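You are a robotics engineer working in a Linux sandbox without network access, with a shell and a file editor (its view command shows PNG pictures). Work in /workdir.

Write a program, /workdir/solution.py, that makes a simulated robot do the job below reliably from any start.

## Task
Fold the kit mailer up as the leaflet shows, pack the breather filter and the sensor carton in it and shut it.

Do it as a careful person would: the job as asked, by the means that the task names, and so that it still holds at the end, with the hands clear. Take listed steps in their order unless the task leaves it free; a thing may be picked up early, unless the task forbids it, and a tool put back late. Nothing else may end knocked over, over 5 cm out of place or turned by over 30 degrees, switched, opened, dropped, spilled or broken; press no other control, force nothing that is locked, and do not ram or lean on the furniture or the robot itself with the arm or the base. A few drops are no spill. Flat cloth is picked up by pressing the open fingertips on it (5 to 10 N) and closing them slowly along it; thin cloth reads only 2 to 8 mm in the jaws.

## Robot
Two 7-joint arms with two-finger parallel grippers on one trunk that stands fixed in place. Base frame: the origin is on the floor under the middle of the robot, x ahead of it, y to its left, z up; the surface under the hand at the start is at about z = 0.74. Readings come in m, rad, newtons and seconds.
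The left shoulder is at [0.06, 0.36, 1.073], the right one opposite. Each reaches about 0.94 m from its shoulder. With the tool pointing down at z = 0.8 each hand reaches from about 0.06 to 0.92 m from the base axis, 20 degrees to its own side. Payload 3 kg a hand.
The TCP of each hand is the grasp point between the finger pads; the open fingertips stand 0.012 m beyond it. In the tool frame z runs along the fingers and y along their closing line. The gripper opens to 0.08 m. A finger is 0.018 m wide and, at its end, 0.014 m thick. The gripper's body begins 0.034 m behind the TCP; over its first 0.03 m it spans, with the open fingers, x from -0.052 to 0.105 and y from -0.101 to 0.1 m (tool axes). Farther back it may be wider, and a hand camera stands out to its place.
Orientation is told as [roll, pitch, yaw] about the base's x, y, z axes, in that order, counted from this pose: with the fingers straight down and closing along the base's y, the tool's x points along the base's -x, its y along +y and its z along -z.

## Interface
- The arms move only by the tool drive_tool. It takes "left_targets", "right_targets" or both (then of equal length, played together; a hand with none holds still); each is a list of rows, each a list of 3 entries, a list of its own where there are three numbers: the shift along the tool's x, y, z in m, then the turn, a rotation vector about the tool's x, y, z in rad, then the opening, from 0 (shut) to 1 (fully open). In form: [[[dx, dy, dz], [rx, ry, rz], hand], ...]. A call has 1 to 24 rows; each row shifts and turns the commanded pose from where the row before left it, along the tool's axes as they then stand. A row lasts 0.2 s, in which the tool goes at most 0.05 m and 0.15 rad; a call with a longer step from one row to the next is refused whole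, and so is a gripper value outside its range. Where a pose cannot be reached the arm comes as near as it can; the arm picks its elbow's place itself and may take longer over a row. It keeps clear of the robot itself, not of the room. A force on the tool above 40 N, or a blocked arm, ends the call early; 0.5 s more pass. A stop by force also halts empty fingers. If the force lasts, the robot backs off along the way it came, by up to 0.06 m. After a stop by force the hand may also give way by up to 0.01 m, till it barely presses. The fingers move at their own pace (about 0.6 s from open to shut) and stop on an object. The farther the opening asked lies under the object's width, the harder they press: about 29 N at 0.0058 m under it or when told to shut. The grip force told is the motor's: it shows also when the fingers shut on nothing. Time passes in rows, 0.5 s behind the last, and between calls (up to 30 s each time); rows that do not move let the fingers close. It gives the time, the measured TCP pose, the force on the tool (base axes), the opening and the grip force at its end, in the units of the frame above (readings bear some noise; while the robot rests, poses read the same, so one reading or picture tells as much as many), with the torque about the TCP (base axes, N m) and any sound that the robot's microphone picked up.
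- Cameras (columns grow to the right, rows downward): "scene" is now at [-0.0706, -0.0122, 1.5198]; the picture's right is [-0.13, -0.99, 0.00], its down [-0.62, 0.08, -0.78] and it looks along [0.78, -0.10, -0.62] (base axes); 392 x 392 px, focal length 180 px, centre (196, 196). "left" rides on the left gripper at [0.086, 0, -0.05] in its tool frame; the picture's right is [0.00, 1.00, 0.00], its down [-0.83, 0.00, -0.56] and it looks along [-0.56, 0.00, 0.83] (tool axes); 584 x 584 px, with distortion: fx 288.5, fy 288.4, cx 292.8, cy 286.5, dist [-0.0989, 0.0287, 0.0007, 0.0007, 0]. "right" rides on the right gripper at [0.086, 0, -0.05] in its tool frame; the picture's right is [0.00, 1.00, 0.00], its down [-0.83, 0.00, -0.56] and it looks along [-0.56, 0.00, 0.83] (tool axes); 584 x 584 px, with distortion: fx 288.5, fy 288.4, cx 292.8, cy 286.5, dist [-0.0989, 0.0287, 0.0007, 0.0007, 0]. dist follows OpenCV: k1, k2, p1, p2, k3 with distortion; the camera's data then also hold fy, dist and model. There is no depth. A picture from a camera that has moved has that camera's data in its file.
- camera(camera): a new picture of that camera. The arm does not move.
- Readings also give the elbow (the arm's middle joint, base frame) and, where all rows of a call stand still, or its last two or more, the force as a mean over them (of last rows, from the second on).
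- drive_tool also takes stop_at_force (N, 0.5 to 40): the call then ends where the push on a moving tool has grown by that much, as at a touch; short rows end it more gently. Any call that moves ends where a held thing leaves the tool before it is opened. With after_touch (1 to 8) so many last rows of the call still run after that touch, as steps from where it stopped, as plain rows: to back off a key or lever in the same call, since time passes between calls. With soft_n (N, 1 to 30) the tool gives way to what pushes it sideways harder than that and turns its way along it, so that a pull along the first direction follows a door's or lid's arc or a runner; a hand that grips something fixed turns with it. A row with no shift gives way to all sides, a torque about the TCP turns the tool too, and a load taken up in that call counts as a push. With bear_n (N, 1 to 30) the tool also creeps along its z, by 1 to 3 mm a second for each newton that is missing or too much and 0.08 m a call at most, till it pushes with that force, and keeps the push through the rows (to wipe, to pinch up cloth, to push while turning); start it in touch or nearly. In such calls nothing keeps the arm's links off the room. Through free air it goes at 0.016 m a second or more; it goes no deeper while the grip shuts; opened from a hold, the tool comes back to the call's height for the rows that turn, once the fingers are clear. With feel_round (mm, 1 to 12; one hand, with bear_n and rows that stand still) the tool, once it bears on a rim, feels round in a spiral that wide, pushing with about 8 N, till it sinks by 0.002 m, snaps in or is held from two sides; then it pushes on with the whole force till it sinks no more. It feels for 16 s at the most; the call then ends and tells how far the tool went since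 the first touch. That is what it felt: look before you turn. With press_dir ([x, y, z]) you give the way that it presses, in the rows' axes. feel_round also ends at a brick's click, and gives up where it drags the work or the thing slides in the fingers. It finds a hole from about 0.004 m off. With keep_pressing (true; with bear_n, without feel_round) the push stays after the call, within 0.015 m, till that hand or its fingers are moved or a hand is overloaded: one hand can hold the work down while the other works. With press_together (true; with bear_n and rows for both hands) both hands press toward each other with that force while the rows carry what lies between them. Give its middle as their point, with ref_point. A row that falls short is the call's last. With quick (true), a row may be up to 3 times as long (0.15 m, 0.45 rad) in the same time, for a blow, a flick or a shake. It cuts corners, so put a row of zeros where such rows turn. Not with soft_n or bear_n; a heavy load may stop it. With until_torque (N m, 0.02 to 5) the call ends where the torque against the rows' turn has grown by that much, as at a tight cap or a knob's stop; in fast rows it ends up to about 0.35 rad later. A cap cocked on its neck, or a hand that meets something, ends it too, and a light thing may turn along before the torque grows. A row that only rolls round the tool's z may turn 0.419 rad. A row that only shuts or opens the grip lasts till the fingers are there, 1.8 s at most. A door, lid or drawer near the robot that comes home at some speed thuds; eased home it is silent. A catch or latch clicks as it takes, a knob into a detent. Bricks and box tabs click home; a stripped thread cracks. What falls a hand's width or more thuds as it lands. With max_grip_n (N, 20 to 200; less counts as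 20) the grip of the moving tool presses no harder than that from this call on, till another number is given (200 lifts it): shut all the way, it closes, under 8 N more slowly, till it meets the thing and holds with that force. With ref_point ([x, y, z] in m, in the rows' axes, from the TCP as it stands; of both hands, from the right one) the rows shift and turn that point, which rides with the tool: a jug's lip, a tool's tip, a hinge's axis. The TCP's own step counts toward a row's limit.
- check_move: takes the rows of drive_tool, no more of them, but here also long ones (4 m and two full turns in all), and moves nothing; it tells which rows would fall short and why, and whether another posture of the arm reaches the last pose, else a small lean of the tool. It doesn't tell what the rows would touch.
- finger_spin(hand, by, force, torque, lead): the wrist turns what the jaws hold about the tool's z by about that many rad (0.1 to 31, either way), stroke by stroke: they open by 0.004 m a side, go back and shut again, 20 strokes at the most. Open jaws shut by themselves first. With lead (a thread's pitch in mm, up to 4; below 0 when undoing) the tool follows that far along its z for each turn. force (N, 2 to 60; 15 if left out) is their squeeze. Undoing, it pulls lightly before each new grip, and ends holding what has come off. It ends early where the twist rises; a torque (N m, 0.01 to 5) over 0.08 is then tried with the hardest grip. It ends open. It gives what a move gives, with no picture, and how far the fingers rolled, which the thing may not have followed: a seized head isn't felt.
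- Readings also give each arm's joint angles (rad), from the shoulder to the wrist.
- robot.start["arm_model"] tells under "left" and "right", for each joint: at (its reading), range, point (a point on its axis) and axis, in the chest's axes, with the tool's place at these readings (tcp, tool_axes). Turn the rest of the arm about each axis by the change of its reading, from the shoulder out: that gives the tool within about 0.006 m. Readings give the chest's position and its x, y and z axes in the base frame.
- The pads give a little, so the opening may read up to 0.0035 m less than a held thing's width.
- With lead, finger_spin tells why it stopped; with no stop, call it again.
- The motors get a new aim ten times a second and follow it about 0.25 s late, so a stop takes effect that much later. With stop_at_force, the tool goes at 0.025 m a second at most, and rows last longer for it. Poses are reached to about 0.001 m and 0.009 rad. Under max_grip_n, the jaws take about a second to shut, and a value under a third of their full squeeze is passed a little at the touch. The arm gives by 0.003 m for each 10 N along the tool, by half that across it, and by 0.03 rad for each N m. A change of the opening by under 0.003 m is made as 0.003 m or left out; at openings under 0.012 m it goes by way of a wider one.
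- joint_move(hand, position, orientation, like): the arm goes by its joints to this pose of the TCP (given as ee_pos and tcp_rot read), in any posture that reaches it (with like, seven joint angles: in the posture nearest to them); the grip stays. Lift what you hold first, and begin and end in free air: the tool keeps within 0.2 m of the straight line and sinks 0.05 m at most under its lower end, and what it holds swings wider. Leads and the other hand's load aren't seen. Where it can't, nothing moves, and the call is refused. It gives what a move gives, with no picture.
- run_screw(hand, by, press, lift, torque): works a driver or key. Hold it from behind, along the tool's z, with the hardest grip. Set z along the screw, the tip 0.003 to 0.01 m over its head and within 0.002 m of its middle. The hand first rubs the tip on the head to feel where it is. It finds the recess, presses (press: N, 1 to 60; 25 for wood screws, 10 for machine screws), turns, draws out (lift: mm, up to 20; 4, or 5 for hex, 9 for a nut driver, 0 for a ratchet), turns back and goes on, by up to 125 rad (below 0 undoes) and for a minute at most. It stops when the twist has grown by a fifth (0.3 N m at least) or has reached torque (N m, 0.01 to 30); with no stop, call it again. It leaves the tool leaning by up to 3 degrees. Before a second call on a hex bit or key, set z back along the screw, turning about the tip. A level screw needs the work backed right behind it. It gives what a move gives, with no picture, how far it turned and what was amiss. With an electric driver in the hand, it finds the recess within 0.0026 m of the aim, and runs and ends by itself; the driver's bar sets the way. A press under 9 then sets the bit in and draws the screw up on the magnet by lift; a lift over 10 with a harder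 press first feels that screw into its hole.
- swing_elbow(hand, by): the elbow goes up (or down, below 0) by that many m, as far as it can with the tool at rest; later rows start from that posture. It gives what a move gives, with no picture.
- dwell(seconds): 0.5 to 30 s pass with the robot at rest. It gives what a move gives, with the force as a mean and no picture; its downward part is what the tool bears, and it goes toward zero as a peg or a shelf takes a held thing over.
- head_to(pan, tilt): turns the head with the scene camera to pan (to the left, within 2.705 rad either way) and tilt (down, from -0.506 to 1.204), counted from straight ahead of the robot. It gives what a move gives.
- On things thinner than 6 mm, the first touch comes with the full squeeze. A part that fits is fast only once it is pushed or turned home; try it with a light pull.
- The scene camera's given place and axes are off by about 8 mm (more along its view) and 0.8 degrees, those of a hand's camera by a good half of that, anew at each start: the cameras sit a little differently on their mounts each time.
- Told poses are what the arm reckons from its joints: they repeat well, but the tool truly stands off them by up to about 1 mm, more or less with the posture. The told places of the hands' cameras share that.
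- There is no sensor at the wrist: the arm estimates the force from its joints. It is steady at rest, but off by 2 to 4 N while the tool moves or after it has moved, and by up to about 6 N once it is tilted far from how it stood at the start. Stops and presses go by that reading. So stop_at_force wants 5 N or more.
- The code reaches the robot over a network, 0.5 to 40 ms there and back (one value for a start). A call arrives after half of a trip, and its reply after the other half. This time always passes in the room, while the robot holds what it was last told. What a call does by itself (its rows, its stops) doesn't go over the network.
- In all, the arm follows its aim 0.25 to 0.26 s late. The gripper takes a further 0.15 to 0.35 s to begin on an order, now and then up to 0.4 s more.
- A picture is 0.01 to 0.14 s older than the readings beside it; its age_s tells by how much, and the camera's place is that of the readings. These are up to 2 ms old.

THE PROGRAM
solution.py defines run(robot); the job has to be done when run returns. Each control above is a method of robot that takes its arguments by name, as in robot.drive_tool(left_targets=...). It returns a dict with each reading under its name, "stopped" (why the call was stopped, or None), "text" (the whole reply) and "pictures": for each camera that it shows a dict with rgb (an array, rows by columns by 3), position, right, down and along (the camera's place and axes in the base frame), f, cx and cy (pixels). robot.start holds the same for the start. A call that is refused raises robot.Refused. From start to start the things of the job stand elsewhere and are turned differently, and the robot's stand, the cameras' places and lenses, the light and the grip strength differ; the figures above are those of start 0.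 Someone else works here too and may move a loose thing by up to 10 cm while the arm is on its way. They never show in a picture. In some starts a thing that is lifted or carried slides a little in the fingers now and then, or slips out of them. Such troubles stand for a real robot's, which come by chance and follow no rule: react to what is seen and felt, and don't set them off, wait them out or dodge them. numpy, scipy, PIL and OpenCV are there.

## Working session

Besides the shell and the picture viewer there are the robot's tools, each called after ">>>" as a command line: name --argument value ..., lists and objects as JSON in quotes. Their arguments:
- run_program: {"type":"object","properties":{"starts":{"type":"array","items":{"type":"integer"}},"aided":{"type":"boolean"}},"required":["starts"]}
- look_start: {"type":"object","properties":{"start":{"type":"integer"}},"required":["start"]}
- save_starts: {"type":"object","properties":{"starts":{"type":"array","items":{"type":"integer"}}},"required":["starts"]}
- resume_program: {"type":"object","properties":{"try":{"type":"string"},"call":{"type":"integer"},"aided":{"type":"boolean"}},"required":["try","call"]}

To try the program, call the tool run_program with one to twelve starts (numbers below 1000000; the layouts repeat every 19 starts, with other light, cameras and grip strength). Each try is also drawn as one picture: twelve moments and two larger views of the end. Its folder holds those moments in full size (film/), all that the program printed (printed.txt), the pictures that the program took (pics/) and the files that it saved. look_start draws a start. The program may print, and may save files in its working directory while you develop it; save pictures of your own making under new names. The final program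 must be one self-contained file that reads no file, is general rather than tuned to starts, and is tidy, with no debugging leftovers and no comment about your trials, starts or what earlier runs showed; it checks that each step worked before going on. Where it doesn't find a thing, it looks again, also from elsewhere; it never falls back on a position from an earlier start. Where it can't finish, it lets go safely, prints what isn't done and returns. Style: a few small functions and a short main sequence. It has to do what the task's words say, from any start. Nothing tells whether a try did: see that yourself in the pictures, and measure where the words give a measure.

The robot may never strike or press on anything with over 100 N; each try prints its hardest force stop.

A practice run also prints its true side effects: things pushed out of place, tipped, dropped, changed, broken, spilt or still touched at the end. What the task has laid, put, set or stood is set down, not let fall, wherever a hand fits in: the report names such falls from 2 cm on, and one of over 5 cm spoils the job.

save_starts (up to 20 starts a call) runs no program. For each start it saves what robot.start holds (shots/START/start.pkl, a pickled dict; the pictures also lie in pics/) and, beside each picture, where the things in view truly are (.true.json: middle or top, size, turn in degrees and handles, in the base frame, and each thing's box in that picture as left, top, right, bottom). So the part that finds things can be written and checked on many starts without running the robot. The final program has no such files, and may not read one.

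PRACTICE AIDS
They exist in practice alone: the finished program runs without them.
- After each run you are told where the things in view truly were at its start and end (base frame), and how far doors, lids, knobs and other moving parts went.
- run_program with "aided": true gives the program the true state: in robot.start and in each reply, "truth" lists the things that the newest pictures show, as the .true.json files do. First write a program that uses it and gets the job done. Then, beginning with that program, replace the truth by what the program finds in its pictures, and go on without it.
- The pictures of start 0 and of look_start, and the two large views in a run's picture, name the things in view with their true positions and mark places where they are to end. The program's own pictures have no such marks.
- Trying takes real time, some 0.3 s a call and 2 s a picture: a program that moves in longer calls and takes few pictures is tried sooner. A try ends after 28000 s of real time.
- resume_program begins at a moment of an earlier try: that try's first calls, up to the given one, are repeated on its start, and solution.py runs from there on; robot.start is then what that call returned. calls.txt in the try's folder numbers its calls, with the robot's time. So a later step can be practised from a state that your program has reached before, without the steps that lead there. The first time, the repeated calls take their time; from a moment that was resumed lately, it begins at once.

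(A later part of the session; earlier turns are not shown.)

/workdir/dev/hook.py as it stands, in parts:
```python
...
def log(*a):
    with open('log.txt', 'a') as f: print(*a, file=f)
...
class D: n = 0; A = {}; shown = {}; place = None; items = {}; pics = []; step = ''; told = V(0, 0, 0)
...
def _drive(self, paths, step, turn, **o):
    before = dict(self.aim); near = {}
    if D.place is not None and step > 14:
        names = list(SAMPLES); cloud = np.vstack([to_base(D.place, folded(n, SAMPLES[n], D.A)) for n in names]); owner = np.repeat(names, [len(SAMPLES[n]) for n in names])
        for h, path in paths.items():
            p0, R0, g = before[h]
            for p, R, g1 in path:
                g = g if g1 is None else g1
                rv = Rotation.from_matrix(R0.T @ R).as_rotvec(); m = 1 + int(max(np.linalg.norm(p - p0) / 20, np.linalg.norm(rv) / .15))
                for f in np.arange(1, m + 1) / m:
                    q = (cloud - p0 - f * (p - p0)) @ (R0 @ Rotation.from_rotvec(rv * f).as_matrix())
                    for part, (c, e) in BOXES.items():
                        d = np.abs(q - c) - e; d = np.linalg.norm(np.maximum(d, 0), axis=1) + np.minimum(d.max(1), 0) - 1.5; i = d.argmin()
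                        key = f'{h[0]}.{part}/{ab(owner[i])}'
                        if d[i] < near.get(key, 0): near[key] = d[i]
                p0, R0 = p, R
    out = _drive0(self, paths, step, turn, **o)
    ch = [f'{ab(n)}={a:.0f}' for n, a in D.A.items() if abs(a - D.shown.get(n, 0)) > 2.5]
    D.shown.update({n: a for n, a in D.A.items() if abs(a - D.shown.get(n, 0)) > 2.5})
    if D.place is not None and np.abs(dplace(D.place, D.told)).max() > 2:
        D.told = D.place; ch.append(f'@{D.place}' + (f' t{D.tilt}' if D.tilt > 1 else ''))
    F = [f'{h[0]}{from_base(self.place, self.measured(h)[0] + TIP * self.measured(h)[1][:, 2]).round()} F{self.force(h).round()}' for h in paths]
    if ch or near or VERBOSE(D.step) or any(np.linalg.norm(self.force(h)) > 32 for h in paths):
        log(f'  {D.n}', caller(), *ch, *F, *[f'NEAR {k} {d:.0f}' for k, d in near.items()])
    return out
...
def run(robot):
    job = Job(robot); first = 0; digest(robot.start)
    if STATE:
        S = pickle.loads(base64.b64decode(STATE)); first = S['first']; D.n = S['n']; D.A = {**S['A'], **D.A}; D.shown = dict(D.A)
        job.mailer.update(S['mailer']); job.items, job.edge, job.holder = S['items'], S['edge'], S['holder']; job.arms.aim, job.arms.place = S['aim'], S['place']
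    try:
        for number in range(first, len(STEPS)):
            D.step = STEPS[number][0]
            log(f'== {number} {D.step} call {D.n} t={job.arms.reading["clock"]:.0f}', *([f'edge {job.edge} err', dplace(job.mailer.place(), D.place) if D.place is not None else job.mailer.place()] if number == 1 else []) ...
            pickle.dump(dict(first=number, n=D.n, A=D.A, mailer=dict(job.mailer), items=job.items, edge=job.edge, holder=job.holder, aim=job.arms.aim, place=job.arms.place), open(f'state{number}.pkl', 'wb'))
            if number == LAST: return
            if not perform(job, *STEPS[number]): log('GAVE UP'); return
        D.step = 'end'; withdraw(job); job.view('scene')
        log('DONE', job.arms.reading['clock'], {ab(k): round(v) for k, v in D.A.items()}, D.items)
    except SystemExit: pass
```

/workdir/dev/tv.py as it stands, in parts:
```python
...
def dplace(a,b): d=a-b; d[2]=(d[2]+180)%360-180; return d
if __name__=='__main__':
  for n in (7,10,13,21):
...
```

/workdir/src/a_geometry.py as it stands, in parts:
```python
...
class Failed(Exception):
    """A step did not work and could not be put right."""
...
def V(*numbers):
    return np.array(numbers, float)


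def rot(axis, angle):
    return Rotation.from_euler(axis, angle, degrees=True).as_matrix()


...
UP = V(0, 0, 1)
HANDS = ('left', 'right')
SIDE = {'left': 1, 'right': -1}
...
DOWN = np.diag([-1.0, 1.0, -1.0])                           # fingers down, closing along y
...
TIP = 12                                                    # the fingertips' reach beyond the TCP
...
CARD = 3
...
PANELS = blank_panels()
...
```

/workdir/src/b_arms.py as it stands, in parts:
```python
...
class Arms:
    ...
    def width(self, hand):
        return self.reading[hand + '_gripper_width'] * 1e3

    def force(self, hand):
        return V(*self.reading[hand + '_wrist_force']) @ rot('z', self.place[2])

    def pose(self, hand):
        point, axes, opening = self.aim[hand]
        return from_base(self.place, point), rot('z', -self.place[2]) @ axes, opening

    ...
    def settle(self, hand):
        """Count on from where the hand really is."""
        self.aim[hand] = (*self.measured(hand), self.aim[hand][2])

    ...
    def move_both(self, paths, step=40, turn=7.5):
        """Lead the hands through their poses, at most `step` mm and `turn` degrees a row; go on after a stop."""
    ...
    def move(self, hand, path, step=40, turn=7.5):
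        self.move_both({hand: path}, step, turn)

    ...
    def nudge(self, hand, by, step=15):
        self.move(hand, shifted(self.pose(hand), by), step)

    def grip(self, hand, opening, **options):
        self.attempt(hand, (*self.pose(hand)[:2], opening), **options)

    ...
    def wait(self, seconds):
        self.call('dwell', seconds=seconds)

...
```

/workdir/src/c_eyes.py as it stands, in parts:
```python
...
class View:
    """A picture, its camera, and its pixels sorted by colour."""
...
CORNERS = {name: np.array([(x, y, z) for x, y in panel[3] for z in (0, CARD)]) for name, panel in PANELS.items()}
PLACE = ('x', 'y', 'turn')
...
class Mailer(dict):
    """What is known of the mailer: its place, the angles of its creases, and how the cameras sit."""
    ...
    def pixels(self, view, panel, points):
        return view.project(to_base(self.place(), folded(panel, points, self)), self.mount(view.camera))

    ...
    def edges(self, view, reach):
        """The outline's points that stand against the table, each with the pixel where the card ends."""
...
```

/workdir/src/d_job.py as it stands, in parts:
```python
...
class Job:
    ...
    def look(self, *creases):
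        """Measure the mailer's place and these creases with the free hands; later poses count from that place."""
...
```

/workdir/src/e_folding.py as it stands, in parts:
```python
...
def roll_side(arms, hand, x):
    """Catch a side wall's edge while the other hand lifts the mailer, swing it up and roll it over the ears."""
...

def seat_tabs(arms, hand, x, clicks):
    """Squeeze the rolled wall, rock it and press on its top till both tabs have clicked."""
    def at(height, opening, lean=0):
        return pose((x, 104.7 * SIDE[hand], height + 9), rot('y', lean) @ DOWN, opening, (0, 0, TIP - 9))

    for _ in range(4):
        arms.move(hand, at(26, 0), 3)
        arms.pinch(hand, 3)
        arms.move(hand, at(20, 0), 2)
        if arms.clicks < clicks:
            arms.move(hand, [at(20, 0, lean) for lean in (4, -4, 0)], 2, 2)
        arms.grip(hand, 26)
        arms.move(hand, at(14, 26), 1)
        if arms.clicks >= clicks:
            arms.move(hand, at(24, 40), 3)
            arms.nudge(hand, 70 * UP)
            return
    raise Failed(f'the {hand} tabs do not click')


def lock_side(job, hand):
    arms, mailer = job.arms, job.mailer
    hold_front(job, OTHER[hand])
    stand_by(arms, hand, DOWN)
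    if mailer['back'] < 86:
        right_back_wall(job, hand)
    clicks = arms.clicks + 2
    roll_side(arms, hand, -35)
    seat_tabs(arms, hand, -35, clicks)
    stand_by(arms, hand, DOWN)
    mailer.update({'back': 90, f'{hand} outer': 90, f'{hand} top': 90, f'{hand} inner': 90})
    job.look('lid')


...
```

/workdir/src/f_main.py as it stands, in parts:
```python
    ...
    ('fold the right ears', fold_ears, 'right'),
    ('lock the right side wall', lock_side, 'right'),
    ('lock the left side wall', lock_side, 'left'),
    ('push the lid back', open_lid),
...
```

View /workdir/runs/087_start0/film.png

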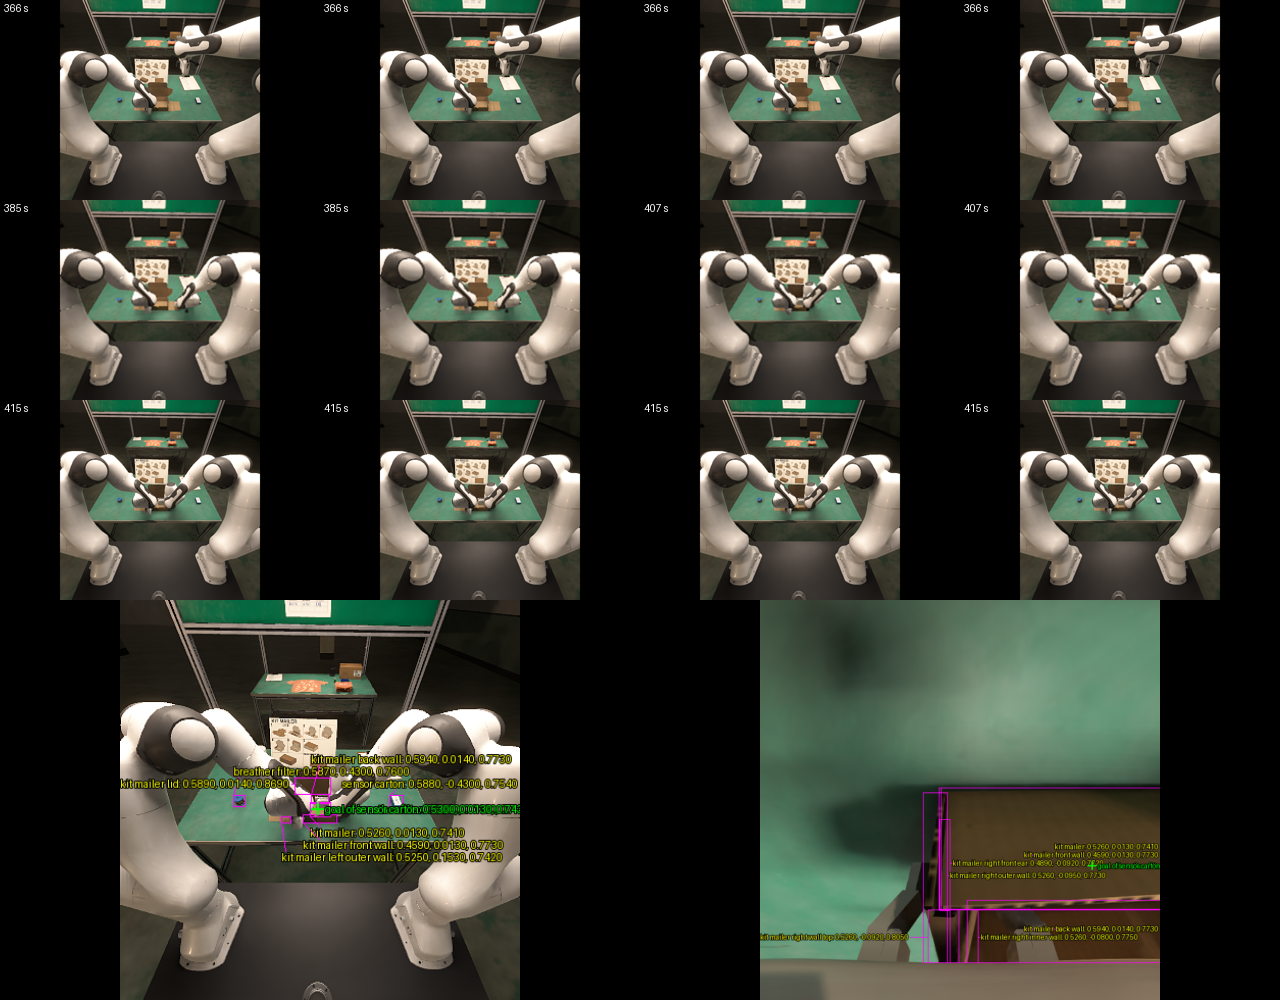

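```bash
cd /workdir; cat > dev/x4.py <<'EOF'
def trial(job):
    arms = job.arms; hand='right'; s=-1
    for h in HANDS: arms.settle(h)
    arms.aim['left'] = (arms.aim['left'][0] - 3 * UP, arms.aim['left'][1], 0)
    arms.aim['right'] = (*arms.aim['right'][:2], 0)
    def at(z=26, lx=0, ly=0, y=104.7, g=0):
        return pose((-35, y*s, z+9), rot('x', -lx*s) @ rot('y', ly) @ DOWN, g, (0,0,TIP-9))
    def show(t): log(t, 'w', round(arms.width(hand),1), arms.reading[hand+'_gripper_force'], {k: round(D.A[k]) for k in D.A if k.startswith('right')}, arms.force(hand).round())
    show('start')
    arms.move_both({hand: at(), 'left': arms.pose('left')}); arms.wait(2); show('waited')
    for z in (28, 30, 32, 26):
        arms.move(hand, at(z), 1); show(f'z{z}')
    for lx in (3, 6, 0, -3, -6, 0):
        arms.move(hand, at(lx=lx), 2, 2); show(f'lx{lx}')
STEPS = STEPS[:8] + (('trial', trial),)
EOF
./mk2 from=085_start0:8 extra=dev/x4.py
```

```text
resume at call 194
```

>>> resume_program --try "087_start0" --call 227 --aided true

```text
start 0: the program ran to its end; ended at 447 s after 20 calls; force stops 0; side effects: none; picture: runs/088_start0/film.png
truly, at the start (base frame, m): kit mailer middle [0.53, 0.05, 0.741], turned -93.0 degrees; breather filter middle [0.686, 0.25, 0.76], turned 163.0 degrees; kit mailer inside top [0.534, 0.05, 0.743], turned -93.0 degrees; sensor carton middle [0.662, -0.178, 0.754], turned 0.0 degrees; kit mailer right back ear middle [0.62, -0.089, 0.741], turned to 0.0 degrees (shut 90.0, open 0.0); kit mailer right inner wall middle [0.519, -0.159, 0.741], turned to 0.0 degrees (shut 90.0, open 0.0); kit mailer right wall top middle [0.521, -0.124, 0.741], turned to 0.0 degrees (shut 90.0, open 0.0); kit mailer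 right lid wing middle [0.72, -0.08, 0.741], turned to 0.0 degrees (shut 90.0, open 0.0); kit mailer right outer wall middle [0.523, -0.09, 0.741], turned to 0.0 degrees (shut 90.0, open 0.0); kit mailer left front ear middle [0.44, 0.19, 0.741], turned to -0.0 degrees (shut 90.0, open 0.0); kit mailer left outer wall middle [0.537, 0.19, 0.741], turned to 0.0 degrees (shut 90.0, open 0.0); kit mailer left wall top middle [0.538, 0.225, 0.741], turned to 0.0 degrees (shut 90.0, open 0.0); kit mailer left inner wall middle [0.54, 0.259, 0.741], turned to 0.0 degrees (shut 90.0, open 0.0); kit mailer back wall middle [0.628, 0.045, 0.741], turned to -0.0 degrees (shut 90.0, open 0.0); kit mailer right front ear middle [0.426, -0.08, 0.741], turned to -0.0 degrees (shut 90.0, open 0.0); kit mailer lid middle [0.724, 0.041, 0.741], turned to -0.0 degrees (shut 90.0, open 0.0)
truly, at the end (base frame, m): kit mailer middle [0.528, 0.014, 0.741], turned -91.0 degrees; breather filter middle [0.587, 0.43, 0.76], turned 163.0 degrees; kit mailer inside top [0.532, 0.014, 0.743], turned -91.0 degrees; sensor carton middle [0.588, -0.43, 0.754], turned 0.0 degrees; kit mailer left lid wing middle [0.59, 0.134, 0.87], turned to -0.8 degrees (shut 90.0, open 0.0); kit mailer left inner wall middle [0.531, 0.223, 0.742], turned to 0.0 degrees (shut 90.0, open 0.0); kit mailer right lid wing middle [0.586, -0.107, 0.87], turned to 0.1 degrees (shut 90.0, open 0.0); kit mailer left outer wall middle [0.53, 0.154, 0.742], turned to 0.3 degrees (shut 90.0, open 0.0); kit mailer left front ear middle [0.493, 0.12, 0.772], turned to 89.2 degrees (shut 90.0, open 0.0); kit mailer left back ear middle [0.568, 0.121, 0.773], turned to 86.0 degrees (shut 90.0, open 0.0); kit mailer right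 wall top middle [0.527, -0.091, 0.805], turned to 79.5 degrees (shut 90.0, open 0.0); kit mailer right outer wall middle [0.527, -0.094, 0.773], turned to 89.6 degrees (shut 90.0, open 0.0); kit mailer right front ear middle [0.49, -0.091, 0.772], turned to 89.6 degrees (shut 90.0, open 0.0); kit mailer right inner wall middle [0.527, -0.087, 0.775], turned to 99.7 degrees (shut 90.0, open 0.0); kit mailer right back ear middle [0.565, -0.091, 0.773], turned to 89.6 degrees (shut 90.0, open 0.0); kit mailer tuck flap middle [0.574, 0.014, 0.96], turned to 1.4 degrees (shut 90.0, open 0.0)
truly, parts that move: kit mailer right back ear turns from 90 (shut) to 0 (open) degrees: 0 at the start, 0 to 91 on the way, 89.6 at the end; kit mailer right inner wall turns from 90 (shut) to 0 (open) degrees: 0 at the start, 0 to 112.5 on the way, 99.7 at the end; kit mailer right wall top turns from 90 (shut) to 0 (open) degrees: 0 at the start, -0.2 to 98.9 on the way, 79.5 at the end; kit mailer right lid wing turns from 90 (shut) to 0 (open) degrees: 0 at the start, 0 to 0.1 on the way, 0.1 at the end; kit mailer right outer wall turns from 90 (shut) to 0 (open) degrees: 0 at the start, 0 to 90.5 on the way, 89.6 at the end; kit mailer left front ear turns from 90 (shut) to 0 (open) degrees: -0 at the start, -0 to 89.3 on the way, 89.2 at the end; kit mailer left outer wall turns from 90 (shut) to 0 (open) degrees: 0 at the start, 0 to 0.4 on the way, 0.3 at the end; kit mailer left wall top turns from 90 (shut) to 0 (open) degrees: 0 at the start, 0 to 0 on the way, 0 at the end
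```

```bash
cd /workdir; ./lg 1 200 | sed 's/right //g'
```

```text
runs/088_start0
== 8 trial call 194 t=415
start w 19.2 24.5 {'back ear': 90, 'inner': 78, 'top': 87, 'wing': 0, 'outer': 89, 'front ear': 90} [-3.  4.  2.]
  195 trial:1242 ri=81 @[525.6  13.    0.2] r[ -35. -104.   27.] F[-2.  7.  3.] l[-71.  55.  39.] F[ 1. -3.  5.]
waited w 18.0 20.6 {'back ear': 90, 'inner': 85, 'top': 82, 'wing': 0, 'outer': 89, 'front ear': 90} [-2.  5.  6.]
  197 trial:1244 ri=110 rt=70 r[ -35. -107.   28.] F[-1. -1.  2.]
z28 w 9.3 28.6 {'back ear': 90, 'inner': 110, 'top': 70, 'wing': 0, 'outer': 90, 'front ear': 90} [-1. -1.  2.]
z30 w 9.3 29.0 {'back ear': 90, 'inner': 110, 'top': 70, 'wing': 0, 'outer': 90, 'front ear': 90} [-3. -1.  1.]
z32 w 9.3 28.9 {'back ear': 90, 'inner': 110, 'top': 70, 'wing': 0, 'outer': 90, 'front ear': 90} [-2.  2. -3.]
z26 w 9.3 28.9 {'back ear': 90, 'inner': 110, 'top': 70, 'wing': 0, 'outer': 90, 'front ear': 90} [-4. -1.  7.]
lx3 w 9.2 28.8 {'back ear': 90, 'inner': 112, 'top': 68, 'wing': 0, 'outer': 90, 'front ear': 90} [-2.  1.  5.]
  202 trial:1246 ri=112 rt=68 r[ -35. -106.   28.] F[-2.  2.  5.]
lx6 w 9.9 28.9 {'back ear': 90, 'inner': 112, 'top': 68, 'wing': 0, 'outer': 90, 'front ear': 90} [-2.  2.  5.]
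  203 trial:1246 ri=106 rt=74 r[ -34. -107.   28.] F[-5. -2.  9.]
lx0 w 9.3 29.0 {'back ear': 90, 'inner': 106, 'top': 74, 'wing': 0, 'outer': 90, 'front ear': 90} [-5. -2.  9.]
  204 trial:1246 ri=104 rt=77 r[ -34. -107.   28.] F[-4. -3.  6.]
lx-3 w 9.7 29.4 {'back ear': 90, 'inner': 104, 'top': 77, 'wing': 0, 'outer': 90, 'front ear': 90} [-4. -3.  6.]
  205 ! trial:1246 heard: click, click
  205 trial:1246 ri=101 rt=80 r[ -34. -108.   27.] F[-3. -2.  7.]
lx-6 w 10.4 29.0 {'back ear': 90, 'inner': 101, 'top': 80, 'wing': 0, 'outer': 90, 'front ear': 90} [-3. -2.  7.]
lx0 w 9.5 28.4 {'back ear': 90, 'inner': 101, 'top': 80, 'wing': 0, 'outer': 90, 'front ear': 90} [-2. -0.  3.]
  206 WITHDRAW
  208 withdraw:1078 lid=11 @[528.4  14.   -0.8] l[-72. 104. 265.] F[-0.  0. -1.]
DONE 447.2 {'rbe': 90, 'ri': 100, 'rt': 80, 'rw': 0, 'ro': 90, 'lfe': 89, 'lo': 0, 'lt': 0, 'li': 0, 'back': 88, 'rfe': 90, 'lid': 11, 'lbe': 86, 'lw': -1, 'front': 89, 'flap': 1} {'filter': array([58
```

```bash
cd /workdir; python3 - <<'EOF'
p='src/e_folding.py'; s=open(p).read()
a=s.index('def seat_tabs'); b=s.index("def lock_side")
s=s[:a]+'''def seat_tabs(arms, hand, x, clicks):
    """Squeeze the rolled wall flat, rock the hand to work its tabs down till they click, and press on its top."""
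    def at(height, opening, lean=0, twist=0):
        axes = rot('x', lean * s) @ rot('y', twist) @ DOWN
        return pose((x, 104.7 * s, height + 9), axes, opening, (0, 0, TIP - 9))

    s = SIDE[hand]
    for twist in (0, 0, 3, -3, 3, -3, 0, 4, -4):
        arms.move(hand, [at(25, 0, -3), at(29, 0, -3)], 0.6)
        if abs(arms.width(hand) - 3 * CARD) < 2:
            arms.move(hand, [at(25, 0, 0, twist), at(23, 0, 8)], 1, 1.5)
            arms.grip(hand, 16)
        if arms.clicks >= clicks:
            arms.move(hand, [at(25, 26), at(14, 26)], 1)
            arms.move(hand, at(24, 40), 3)
            arms.nudge(hand, 70 * UP)
            return
    raise Failed(f'the {hand} tabs do not click')


'''+s[b:]
s=s.replace("""    clicks = arms.clicks + 2
    roll_side(arms, hand, -35)
    seat_tabs(arms, hand, -35, clicks)
""","""    roll_side(arms, hand, -35)
    seat_tabs(arms, hand, -35, clicks)
""").replace("def lock_side(job, hand):\n","def lock_side(job, hand, clicks):\n    \"\"\"Raise, roll and lock a side wall; so many tabs have then clicked in all.\"\"\"\n")
open(p,'w').write(s)
p='src/f_main.py'; s=open(p).read()
s=s.replace("lock_side, 'right')","lock_side, 'right', 2)").replace("lock_side, 'left')","lock_side, 'left', 4)")
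open(p,'w').write(s)
p='dev/hook.py'; s=open(p).read()
s=s.replace("""F{self.force(h).round()}' for h in paths]""","""F{self.force(h).round()}' + (f' w{self.width(h):.0f}/{self.reading[h + "_gripper_force"]:.0f}' if self.reading[h + '_gripper_force'] > 3 and self.width(h) > 1 else '') for h in paths]""")
s=s.replace("holder=job.holder, aim=","holder=job.holder, clicks=job.arms.clicks, aim=").replace("job.arms.aim, job.arms.place = S['aim'], S['place']","job.arms.aim, job.arms.place, job.arms.clicks = S['aim'], S['place'], S.get('clicks', 0)")
open(p,'w').write(s)
EOF
./mk2 from=085_start0:8 v=lock,push,pack,wing,flap,lid
```

```text
resume at call 194
```

>>> resume_program --try "085_start0" --call 194 --aided true

```text
start 0: the program ran to its end; ended at 558 s after 99 calls; force stops 2, the hardest at 48 N; side effects: none; picture: runs/089_start0/film.png
truly, at the start (base frame, m): kit mailer middle [0.53, 0.05, 0.741], turned -93.0 degrees; breather filter middle [0.686, 0.25, 0.76], turned 163.0 degrees; kit mailer inside top [0.534, 0.05, 0.743], turned -93.0 degrees; sensor carton middle [0.662, -0.178, 0.754], turned 0.0 degrees; kit mailer right back ear middle [0.62, -0.089, 0.741], turned to 0.0 degrees (shut 90.0, open 0.0); kit mailer right inner wall middle [0.519, -0.159, 0.741], turned to 0.0 degrees (shut 90.0, open 0.0); kit mailer right wall top middle [0.521, -0.124, 0.741], turned to 0.0 degrees (shut 90.0, open 0.0); kit mailer right lid wing middle [0.72, -0.08, 0.741], turned to 0.0 degrees (shut 90.0, open 0.0); kit mailer right outer wall middle [0.523, -0.09, 0.741], turned to 0.0 degrees (shut 90.0, open 0.0); kit mailer left front ear middle [0.44, 0.19, 0.741], turned to -0.0 degrees (shut 90.0, open 0.0); kit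 mailer left outer wall middle [0.537, 0.19, 0.741], turned to 0.0 degrees (shut 90.0, open 0.0); kit mailer left wall top middle [0.538, 0.225, 0.741], turned to 0.0 degrees (shut 90.0, open 0.0); kit mailer left inner wall middle [0.54, 0.259, 0.741], turned to 0.0 degrees (shut 90.0, open 0.0); kit mailer back wall middle [0.628, 0.045, 0.741], turned to -0.0 degrees (shut 90.0, open 0.0); kit mailer right front ear middle [0.426, -0.08, 0.741], turned to -0.0 degrees (shut 90.0, open 0.0); kit mailer lid middle [0.724, 0.041, 0.741], turned to -0.0 degrees (shut 90.0, open 0.0)
truly, at the end (base frame, m): kit mailer middle [0.525, 0.008, 0.741], turned -90.0 degrees; breather filter middle [0.587, 0.43, 0.76], turned 163.0 degrees; kit mailer inside top [0.529, 0.008, 0.743], turned -90.0 degrees; sensor carton middle [0.53, -0.035, 0.757], turned -2.0 degrees; kit mailer tuck flap middle [0.604, 0.008, 0.962], turned to -1.8 degrees (shut 90.0, open 0.0); kit mailer left lid wing middle [0.594, 0.129, 0.871], turned to 6.8 degrees (shut 90.0, open 0.0); kit mailer right lid wing middle [0.597, -0.112, 0.871], turned to 0.1 degrees (shut 90.0, open 0.0); kit mailer lid middle [0.597, 0.008, 0.869], turned to -3.8 degrees (shut 90.0, open 0.0); kit mailer right wall top middle [0.525, -0.097, 0.805], turned to 86.2 degrees (shut 90.0, open 0.0); kit mailer left wall top middle [0.525, 0.113, 0.805], turned to 88.7 degrees (shut 90.0, open 0.0); kit mailer right outer wall middle [0.525, -0.1, 0.773], turned to 89.6 degrees (shut 90.0, open 0.0); kit mailer right back ear middle [0.562, -0.097, 0.772], turned to 89.6 degrees (shut 90.0, open 0.0); kit mailer right inner wall middle [0.525, -0.093, 0.774], turned to 93.1 degrees (shut 90.0, open 0.0); kit mailer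 left back ear middle [0.562, 0.113, 0.772], turned to 89.6 degrees (shut 90.0, open 0.0); kit mailer left outer wall middle [0.525, 0.117, 0.773], turned to 89.6 degrees (shut 90.0, open 0.0); kit mailer left inner wall middle [0.525, 0.11, 0.774], turned to 90.7 degrees (shut 90.0, open 0.0)
truly, parts that move: kit mailer right back ear turns from 90 (shut) to 0 (open) degrees: 0 at the start, 0 to 91.1 on the way, 89.6 at the end; kit mailer right inner wall turns from 90 (shut) to 0 (open) degrees: 0 at the start, 0 to 105 on the way, 93.1 at the end; kit mailer right wall top turns from 90 (shut) to 0 (open) degrees: 0 at the start, -0.2 to 98.8 on the way, 86.2 at the end; kit mailer right lid wing turns from 90 (shut) to 0 (open) degrees: 0 at the start, 0 to 0.1 on the way, 0.1 at the end; kit mailer right outer wall turns from 90 (shut) to 0 (open) degrees: 0 at the start, 0 to 90.4 on the way, 89.6 at the end; kit mailer left front ear turns from 90 (shut) to 0 (open) degrees: -0 at the start, -0 to 90 on the way, 89.6 at the end; kit mailer left outer wall turns from 90 (shut) to 0 (open) degrees: 0 at the start, 0 to 90.4 on the way, 89.6 at the end; kit mailer left wall top turns from 90 (shut) to 0 (open) degrees: 0 at the start, 0 to 99.3 on the way, 88.7 at the end
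pack the carton: the carton is not seen in the mailer
```

```bash
cd /workdir; ./lg 1 170 | tail -n +12
```

```text
  205 roll_side:920 back=86 front=82 r[ -35. -268.    2.] F[-1.  0.  1.] l[-71.  57.  59.] F[ 0. -0. -1.] w3/29
  206 roll_side:921 @[524.   17.2   0. ] t8 r[ -35. -254.    2.] F[ 1. -5.  1.]
  207 roll_side:922 ri=5 rt=5 ro=3 front=91 r[ -35. -251.    7.] F[ 0. -6.  0.] l[-70.  59.  39.] F[-3.  9. 10.] w3/28
  208 roll_side:923 rbe=87 rt=11 ro=75 r[ -35. -138.  107.] F[-0. -0.  1.]
  209 roll_side:924 rbe=91 ri=10 rt=15 ro=90 r[ -35. -104.  109.] F[-1. -2.  1.]
  210 roll_side:925 ri=7 rt=20 r[ -35. -132.  109.] F[-1.  1.  3.]
  211 roll_side:926 ri=12 rt=73 r[ -35. -100.   72.] F[-1.  1.  2.]
  212 roll_side:927 ri=40 rt=94 r[-35. -95.  31.] F[-0.  1.  2.]
  213 ! roll_side:928 stopped in row 15 (right hand): the held thing left the tool; the commanded pose is now the measured one
  213 roll_side:928 ri=60 rt=99 @[525.4  15.    0.2] r[-36. -99.  27.] F[-0.  1.  0.] w24/4
  214 roll_side:928 ri=69 rt=93 l[-71.  57.  39.] F[2. 0. 7.] w3/29 r[ -35. -101.   27.] F[-3.  3.  2.] w21/26
  215 seat_tabs:939 ri=91 rt=78 rfe=90 r[ -35. -104.   28.] F[-3.  4. -2.] w16/20
  216 seat_tabs:939 ri=105 rt=75 r[ -35. -106.   29.] F[-0. -2. -4.] w10/26
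  217 ! seat_tabs:941 heard: click, click
  217 seat_tabs:941 ri=100 rt=80 r[ -34. -106.   28.] F[-3. -5.  9.] w11/29
  218 seat_tabs:942 r[ -35. -105.   23.] F[-1.  0.  0.]
  219 seat_tabs:944 ri=93 rt=86 r[ -34. -104.   20.] F[-2. -0. 13.]
  220 seat_tabs:945 r[ -35. -105.   24.] F[-1.  0. -1.]
  221 seat_tabs:946 r[ -35. -105.   94.] F[-0. -1. -1.]
  222 stand_by:845 r[ -29. -270.  140.] F[ 1.  1. -1.]
  223 views_from:451 r[  30. -190.  381.] F[-1. -0. -1.]
  225 LOOK [524.5  16.3  -0.1] err [0.9 2.3 0.1] lid=9(11) n=346 1s
== 9 lock the left side wall call 225 t=428
  226 take_hold:744 r[-76. -60.  43.] F[-1. -1.  2.]
  227 take_hold:745 r[-66. -60.  44.] F[-3.  0.  1.]
  228 take_hold:746 r[-67. -60.  44.] F[-3.  0.  1.] w3/28
  229 take_hold:747 r[-66. -60.  44.] F[-9. -3. 22.] w3/29
  230 let_go:762 l[-68.  56.  40.] F[ 3. -3. -9.] w3/29
  231 let_go:763 l[-68.  57.  39.] F[-0.  0. -0.]
  232 let_go:765 l[-69.  56. 103.] F[-1. -0. -1.]
  233 let_go:766 l[-49. 187. 144.] F[ 0.  0. -1.]
  234 views_from:451 l[ 29. 191. 380.] F[-0. -1. -1.]
  236 LOOK [525.1  15.3   0.5] err [ 0.9 -0.3  0. ] back=91(88) lid=8(11) n=267 1s
  237 stand_by:845 l[-31. 270. 139.] F[ 1. -1. -1.]
  238 roll_side:919 l[-36. 267.  14.] F[-0. -1.  0.]
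  239 roll_side:920 l[-35. 267.   2.] F[-0. -0. -0.] r[-68. -59.  59.] F[ 1.  1. -0.] w3/29
  240 roll_side:921 @[524.4  12.    0.2] l[-35. 252.   2.] F[ 1.  2. -1.]
  241 roll_side:922 lo=5 lt=4 li=3 l[-35. 250.   6.] F[ 0.  5. -0.] r[-67. -59.  43.] F[-6. -6. 18.] w3/29
  242 roll_side:923 lo=60 lt=10 li=9 @[527.8   4.6  -0.5] t2 l[-32. 149. 108.] F[ 3. 34.  7.]
  243 ! roll_side:924 stopped in row 2 (left hand): the force on the tool passed its limit at 42 N (the readings are from after the stop); the commanded pose is now the m
  243 roll_side:924 lt=8 @[528.8  -1.4  -0.5] t2 l[-31. 146. 109.] F[0. 8. 2.]
  244 ! roll_side:924 stopped in row 5 (left hand): the force on the tool passed its limit at 48 N (the readings are from after the stop); the commanded pose is now the m
  244 roll_side:924 lo=67 lt=5 li=4 lid=1 lw=7 @[529.2  -6.   -1.6] l[-29. 140. 112.] F[ 1. -1.  0.] r[-65. -72.  41.] F[-1. -0. -0.] w3/29
  245 roll_side:924 lo=90 lt=8 lbe=90 @[525.6   8.4  -0.3] l[-35. 105. 109.] F[-0.  1.  0.] r[-67. -58.  39.] F[ 0. -4.  4.] w3/29
  246 roll_side:925 l[-35. 133. 110.] F[-1. -0.  0.]
  247 roll_side:926 lt=76 li=11 l[-35. 102.  72.] F[-0. -0.  3.]
  248 roll_side:927 lt=99 li=44 l[-35.  97.  30.] F[-0. -2.  3.]
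  249 roll_side:928 lt=79 li=90 @[524.4  14.6   0.7] l[-36. 100.  27.] F[ -0. -12.   3.] w17/8
  250 seat_tabs:939 li=103 l[-37. 104.  28.] F[  0. -12.  -1.] w10/25
  251 ! seat_tabs:941 heard: click, click
  251 seat_tabs:941 lt=82 li=99 l[-36. 104.  27.] F[-2. -8. 10.] w11/28
  252 seat_tabs:942 back=89 @[525.4  10.    0.2] l[-36. 102.  27.] F[ 0. -1.  0.]
  253 seat_tabs:944 lt=88 li=91 l[-34. 106.  20.] F[-3. -0. 13.]
  254 seat_tabs:945 l[-35. 107.  25.] F[-0. -1. -1.]
  255 seat_tabs:946 l[-35. 107.  95.] F[-0. -0. -0.]
  256 stand_by:845 l[-31. 272. 142.] F[-0. -1.  1.]
  257 views_from:451 l[ 29. 190. 381.] F[-1. -1. -1.]
  259 LOOK [539.8  14.1   7.8] err [15.2  4.3  7.6] lid=9(2) n=211 1s
== 10 push the lid back call 259 t=493
  260 open_lid:973 l[ 15.  33. 171.] F[-1.  0.  1.]
  261 ! open_lid:974 stopped in row 1 (left hand): the arm was blocked (arm near the other arm); the commanded pose is now the measured one
  261 open_lid:974 l[ 15.  33. 171.] F[-1. -0.  1.]
  262 ! open_lid:974 stopped in row 1 (left hand): the arm was blocked (arm near the other arm); the commanded pose is now the measured one
  262 open_lid:974 l[ 15.  33. 171.] F[-1. -0.  1.] r[-89. -45.  39.] F[-2.  1. -0.] w3/29
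  263 open_lid:974 back=85 lid=-25 flap=-2 l[112.  29. 172.] F[-2. -1.  0.] r[-88. -46.  39.] F[-1.  2.  8.] w3/30
  265 ! open_lid:976 stopped in row 5 (left hand): the arm was blocked (arm near the other arm); the commanded pose is now the measured one
  265 open_lid:976 back=90 lid=-6 l[ 57.  29. 185.] F[-1. -2.  4.]
  266 open_lid:976 l[ 37. 231. 178.] F[-0.  0.  1.] r[-88. -46.  39.] F[-1.  1.  8.] w3/29
  267 let_go:762 r[-88. -46.  43.] F[ 0.  1. -0.] w3/29
  268 let_go:763 r[-88. -46.  43.] F[0. 1. 1.]
  269 let_go:765 r[-89. -46. 103.] F[-1.  1. -1.]
  270 let_go:766 r[ -87. -177.  143.] F[-1.  1.  1.]
  271 home:251 l[ 39. 385. 251.] F[-0.  0. -0.] r[ -76. -405.  248.] F[-0.  1.  0.]
  274 views_from:451 l[ 28. 190. 380.] F[ 1. -1. -1.] r[  30. -191.  379.] F[-0.  1.  0.]
  277 LOOK [532.    8.2  -1.6] err [ 6.9  0.2 -1.6] lid=-3(-4) n=470 2s
== 11 pack the carton call 277 t=529
  278 views_from:451 r[ 589. -345.  290.] F[-1.  0.  1.]
  279 items carton [ 588.8 -428.2  180.    45. ] err[0.8 1.8] 0 z14 filter [578.2 424.5  90.   40. ] err[-8.8 -5.5] -73 z20
  280 views_from:451 r[ 588. -429.   95.] F[ 1.  2. -1.]
  281 items carton [ 584.2 -427.5  180.    45. ] err[-3.8  2.5] 0 z14
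  282 pick_up:562 @[525.3   8.    0.1] r[ 587. -430.   18.] F[-0.  0.  2.]
  283 pick_up:564 r[ 587. -430.   18.] F[-1.  0.  2.] w44/11
  284 set_down:573 r[ -2. -43.  29.] F[1. 1. 1.] w44/12
  285 set_down:573 r[ -1. -43.  21.] F[-0.  1.  0.] w44/12
  286 set_down:578 r[ -1. -43.  21.] F[-0.  1.  1.] NEAR r.body/ri -0
  287 set_down:579 r[ -1. -42. 120.] F[-0.  1. -0.]
  288 pack:609 r[ -41. -290.  150.] F[-1.  1.  1.]
  289 views_from:451 l[ 29. 191. 381.] F[-1.  0. -0.] r[  30. -190.  380.] F[-0.  0.  1.]
  292 LOOK [526.1   8.    0.1] err [ 1.1 -0.3  0.1] lid=-4(-4) n=504 1s
  292 items filter [590.2 402.8   0.   48. ] err[  3.2 -27.2] 17 z20
PRINT pack the carton: the carton is not seen in the mailer
  292 WITHDRAW
```

```bash
cd /workdir; ls runs | tail -3; for r in 047 048 049 050 051; do echo == $r; grep -v "ear26\|ear90" runs/${r}_start0/log.txt | cut -c1-150 | tail -14; done
```

```text
087_start0
088_start0
089_start0
== 047
1/212s x bw=76 fw=90 lbe=-19 lfe=122 rbe=76 rfe=90 | [ 1. -0.  2.] 0 t0 | l [-26.8  99.6  33.3] F[-0.  1. -1.] sw-30 q1.6,0.7,-0.7 | r [-66.7 -74.5  4
[-1.449, -0.597, 2.103, 2.585, 1.593, 0.684, -0.703]
[[-333.0, 90.0, 571.0], [-94.0, 102.0, 259.0]]
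[0.859, 0.346, 0.045, 2.482, 1.395, 0.209, -2.046]
[[-265.0, -269.0, 602.0], [-145.0, -113.0, 263.0]]
3/213s swung rlw=59 | [-0.  0.  2.] 0 t0 | l [-26.8  99.6  33.3] F[ 0.  1. -2.] sw-30 q1.6,0.7,-0.7 | r [-66.7 -74.5  43.6] F[-3. -1. 16.] sw1 q1.4,0.
4/215s swung  | [-0.  1.  2.] 0 t0 | l [-26.8  99.7  33.2] F[ 0.  0. -1.] sw-30 q1.6,0.7,-0.7 | r [-66.9 -74.1  43.7] F[-2.  1. 17.] sw17 q0.2,-0.1,-1
== 048
2/139s lid pushed bw=75 fw=74 lbe=-25 lid=12 rbe=-24 rfe=-16 | [-1.  0.  3.] 1 t0 | l [ 79.9  -0.3 232.1] F[-1. -1. -0.] sw-0 q0.0,0.9,0.6
3/140s free bw=77 fw=74 lbe=-25 lid=13 rbe=-24 rfe=-16 | [ 0. -0.  2.] 1 t0 | l [ 29.6  -0.8 290. ] F[ 0. -1. -1.] sw0 q-0.0,1.0,0.7
5/148s home  | [ 0. -0.  2.] 1 t0 | l [  7.6 345.8 218. ] F[ 1. -1. -1.] sw59 q-1.0,1.2,0.7
9/157s home lbe=-23 lfe=-16 | [ 0. -0.  2.] -0 t0 | r [   3.4 -454.3  218.3] F[ 0.  0. -1.] sw60 q-1.0,1.3,-0.9
located [444.5  53.9] 0.0
13/163s pinched bw=80 fw=90 lid=14 | [ 0. -2.  1.] 0 t0 | r [-66.7 -75.1  43.3] F[-1. -0.  2.] sw53 q-1.6,0.5,0.1
0.0029
14/164s down  | [ 0. -2.  2.] 0 t0 | r [-66.7 -75.1  43.3] F[-1. -3. 18.] sw53 q-1.6,0.5,0.1
   ! left hand out of reach, approached as far as the arm can: row 6 (row 6: the arm would meet the robot's body; short by 0.015 m and 0.017 rad)
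15/167s OFF left 102  | [ 0. -2.  2.] 0 t0 | l [-101.6  192.8  104.3] F[0. 0. 0.] sw26 q-0.7,0.3,0.7
== 049
   near r.body/lid -3@0 r.body/rlw -3@0
   near r.body/lid -3@0 r.body/rlw -2@0
10/155s pinched bw=89 fw=90 | [ 0. -1.  1.] 0 t0 | r [-66.4 -75.4  43.3] F[-1. -1.  3.] sw35 q-1.3,0.4,0.1
0.0029
12/158s carried  | [ 0. -1.  2.] 0 t1 | r [-67.  -75.6  45. ] F[-2. -1. -0.] sw39 q-1.2,0.4,-0.2
13/160s down  | [ 1. -1.  2.] 0 t0 | r [-66.1 -75.   43.1] F[-2. -4. 17.] sw39 q-1.2,0.4,-0.2
17/170s ear lfe=167 | [ 2. -2.  2.] -1 t0 | l [-43.1  68.7  38.3] F[ 2.  1. -2.] sw47 q-1.3,0.6,1.3
19/175s ear free bw=88 fw=90 lbe=-25 lfe=93 rfe=-16 | [ 1. -2.  2.] 0 t0 | l [-31.1 137.   83.8] F[ 1. -0. -1.] sw47 q-1.1,0.6,1.1
24/190s ear bw=72 fw=91 lbe=160 lid=14 | [ 2. -1.  3.] 0 t1 | l [51.5 68.2 38.4] F[-0.  1.  1.] sw64 q-1.7,0.9,1.5
26/196s ear free fw=90 lbe=88 lfe=93 lid=14 rfe=-16 | [ 2. -1.  2.] 0 t0 | l [ 31.4 137.8  83.2] F[ 0.  1. -0.] sw62 q-1.9,0.6,1.6
28/204s pushed bw=92 lid=16 | [ 1. -1.  2.] 0 t0 | l [ 51.4 139.  159.9] F[ 1. -1. -0.] sw61 q-1.2,1.2,-0.5
29/206s free bw=92 fw=90 lfe=93 lid=16 rbe=-24 rfe=-16 | [ 1. -1.  2.] 0 t0 | l [  0.5 240.7 199.7] F[ 1. -1. -1.] sw63 q-1.1,1.3,-0.6
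   ! stopped in row 5 (left hand): the force on the tool passed its limit at 55 N (the readings are from after the stop); the commanded pose is now th
34/214s STOP  | [ 2. -2.  2.] 0 t0 | l [-34.3 259.5   0.3] F[-0.  0. -0.] sw48 q-1.5,0.8,1.1
== 050
12/236s up bw=69 lid=10 liw=12 llw=69 low=63 lwt=32 rbe=-17 | [ 1. -1.  2.] -1 t1 | l [-34.5 135.8 106.1] F[-0.  4.  1.] sw58 q-1.2,0.7,1.1
13/237s vertical bw=68 lid=14 llw=118 low=82 lwt=30 rbe=-15 | [ 1. -1.  2.] -1 t1 | l [-34.7 101.3 110. ] F[0. 2. 4.] sw49 q-1.2,1.0,1.3
14/239s open bw=74 liw=9 llw=62 low=88 lwt=24 | [0. 1. 1.] 0 t0 | l [-35.7 129.3 108.5] F[-0. -1.  1.] sw49 q-1.2,1.0,1.2
15/242s level bw=77 lbe=98 liw=30 low=90 lwt=56 rbe=-19 | [0. 0. 1.] 0 t0 | l [-34.9  98.8  72. ] F[1. 2. 3.] sw49 q-1.2,0.9,1.3
16/244s down lbe=92 liw=99 lwt=32 | [0. 0. 1.] 0 t0 | l [-34.1  89.1  32.8] F[ 1. -3. 11.] sw50 q-1.3,0.9,1.4
18/245s g36 lfe=93 liw=108 low=89 lwt=31 | [-1.  1.  1.] 0 t0 | l [-34.7  90.1  31. ] F[-2.  3. 11.] sw50 q-1.3,0.9,1.4
0.0414 23.7
19/246s g24 liw=112 lwt=32 | [-1.  1.  1.] 0 t0 | l [-34.8  93.2  31. ] F[ 0. -6. 11.] sw50 q-1.3,0.9,1.4
0.0348 25.8
20/248s g14 bw=80 liw=114 lwt=39 | [-1.  3.  1.] 0 t0 | l [-35.5  99.1  30.7] F[-1. -5. 11.] sw50 q-1.3,0.9,1.4
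0.0275 23.2
22/251s g0 bw=82 lfe=90 lid=13 liw=121 lwt=52 | [-1.  1.  2.] 0 t0 | l [-34.8 103.4  27.7] F[-1.  2.  3.] sw50 q-1.3,0.9,1.4
0.0128 19.3
24/254s free bw=81 fw=90 lfe=90 lid=13 liw=77 llw=56 low=65 lwt=31 rbe=-19 rfe=-16 | [0. 1. 2.] 0 t0 | l [-34.7 103.6  95.6] F[ 0.  0. -1.] sw49 q-1.2
== 051
   near l.link/tf -3@1 l.link/lid -3@2 l.link/llw -3@2
```

```bash
cd /workdir; cat > dev/ov.py <<'EOF'
"""ov.py look.pkl [out] : fitted (red) and true (cyan) outlines"""
import sys,pickle,glob
exec(''.join(open(f).read() for f in sorted(glob.glob('/workdir/src/[a-c]*.py'))))
def truth(L):
    m=Mailer(L['after']); m.update(L['A']); m.update(zip(PLACE,L['place'])); return m
def draw(L, models, size=584):
    out=[]
    for cam,p in L['pics']:
        v=View(cam,p); k=size/p['rgb'].shape[0]
        im=cv2.resize((255*(p['rgb']/255.)**.6).astype('u1'),(size,size),interpolation=cv2.INTER_CUBIC)
        for m,c in zip(models,((255,0,0),(0,255,255))):
            for pn in PANELS:
                px=(m.pixels(v,pn,CORNERS[pn][::2]+V(0,0,1.5))+.5)*k-.5
                cv2.polylines(im,[(px*16).astype('i4')],True,c,1,shift=4)
        for _,pn,pts,nr,seen in models[0].edges(v,3):
            for q in seen: cv2.circle(im,tuple(((q+.5)*k).astype(int).tolist()),1,(255,255,0),-1)
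        out.append(im)
    return np.hstack(out)
if __name__=='__main__':
    L=pickle.load(open(sys.argv[1],'rb'))
    ms=[Mailer(L['after'])]+([truth(L)] if L['place'] is not None else [])
    cv2.imwrite(sys.argv[2] if len(sys.argv)>2 else '/workdir/pics/ov.png',draw(L,ms,700 if len(L['pics'])<3 else 600)[...,::-1])
EOF
python3 dev/ov.py runs/089_start0/look259.pkl pics/ov1.png; python3 dev/ov.py runs/089_start0/look292.pkl pics/ov2.png
```

```text
(no output)
```

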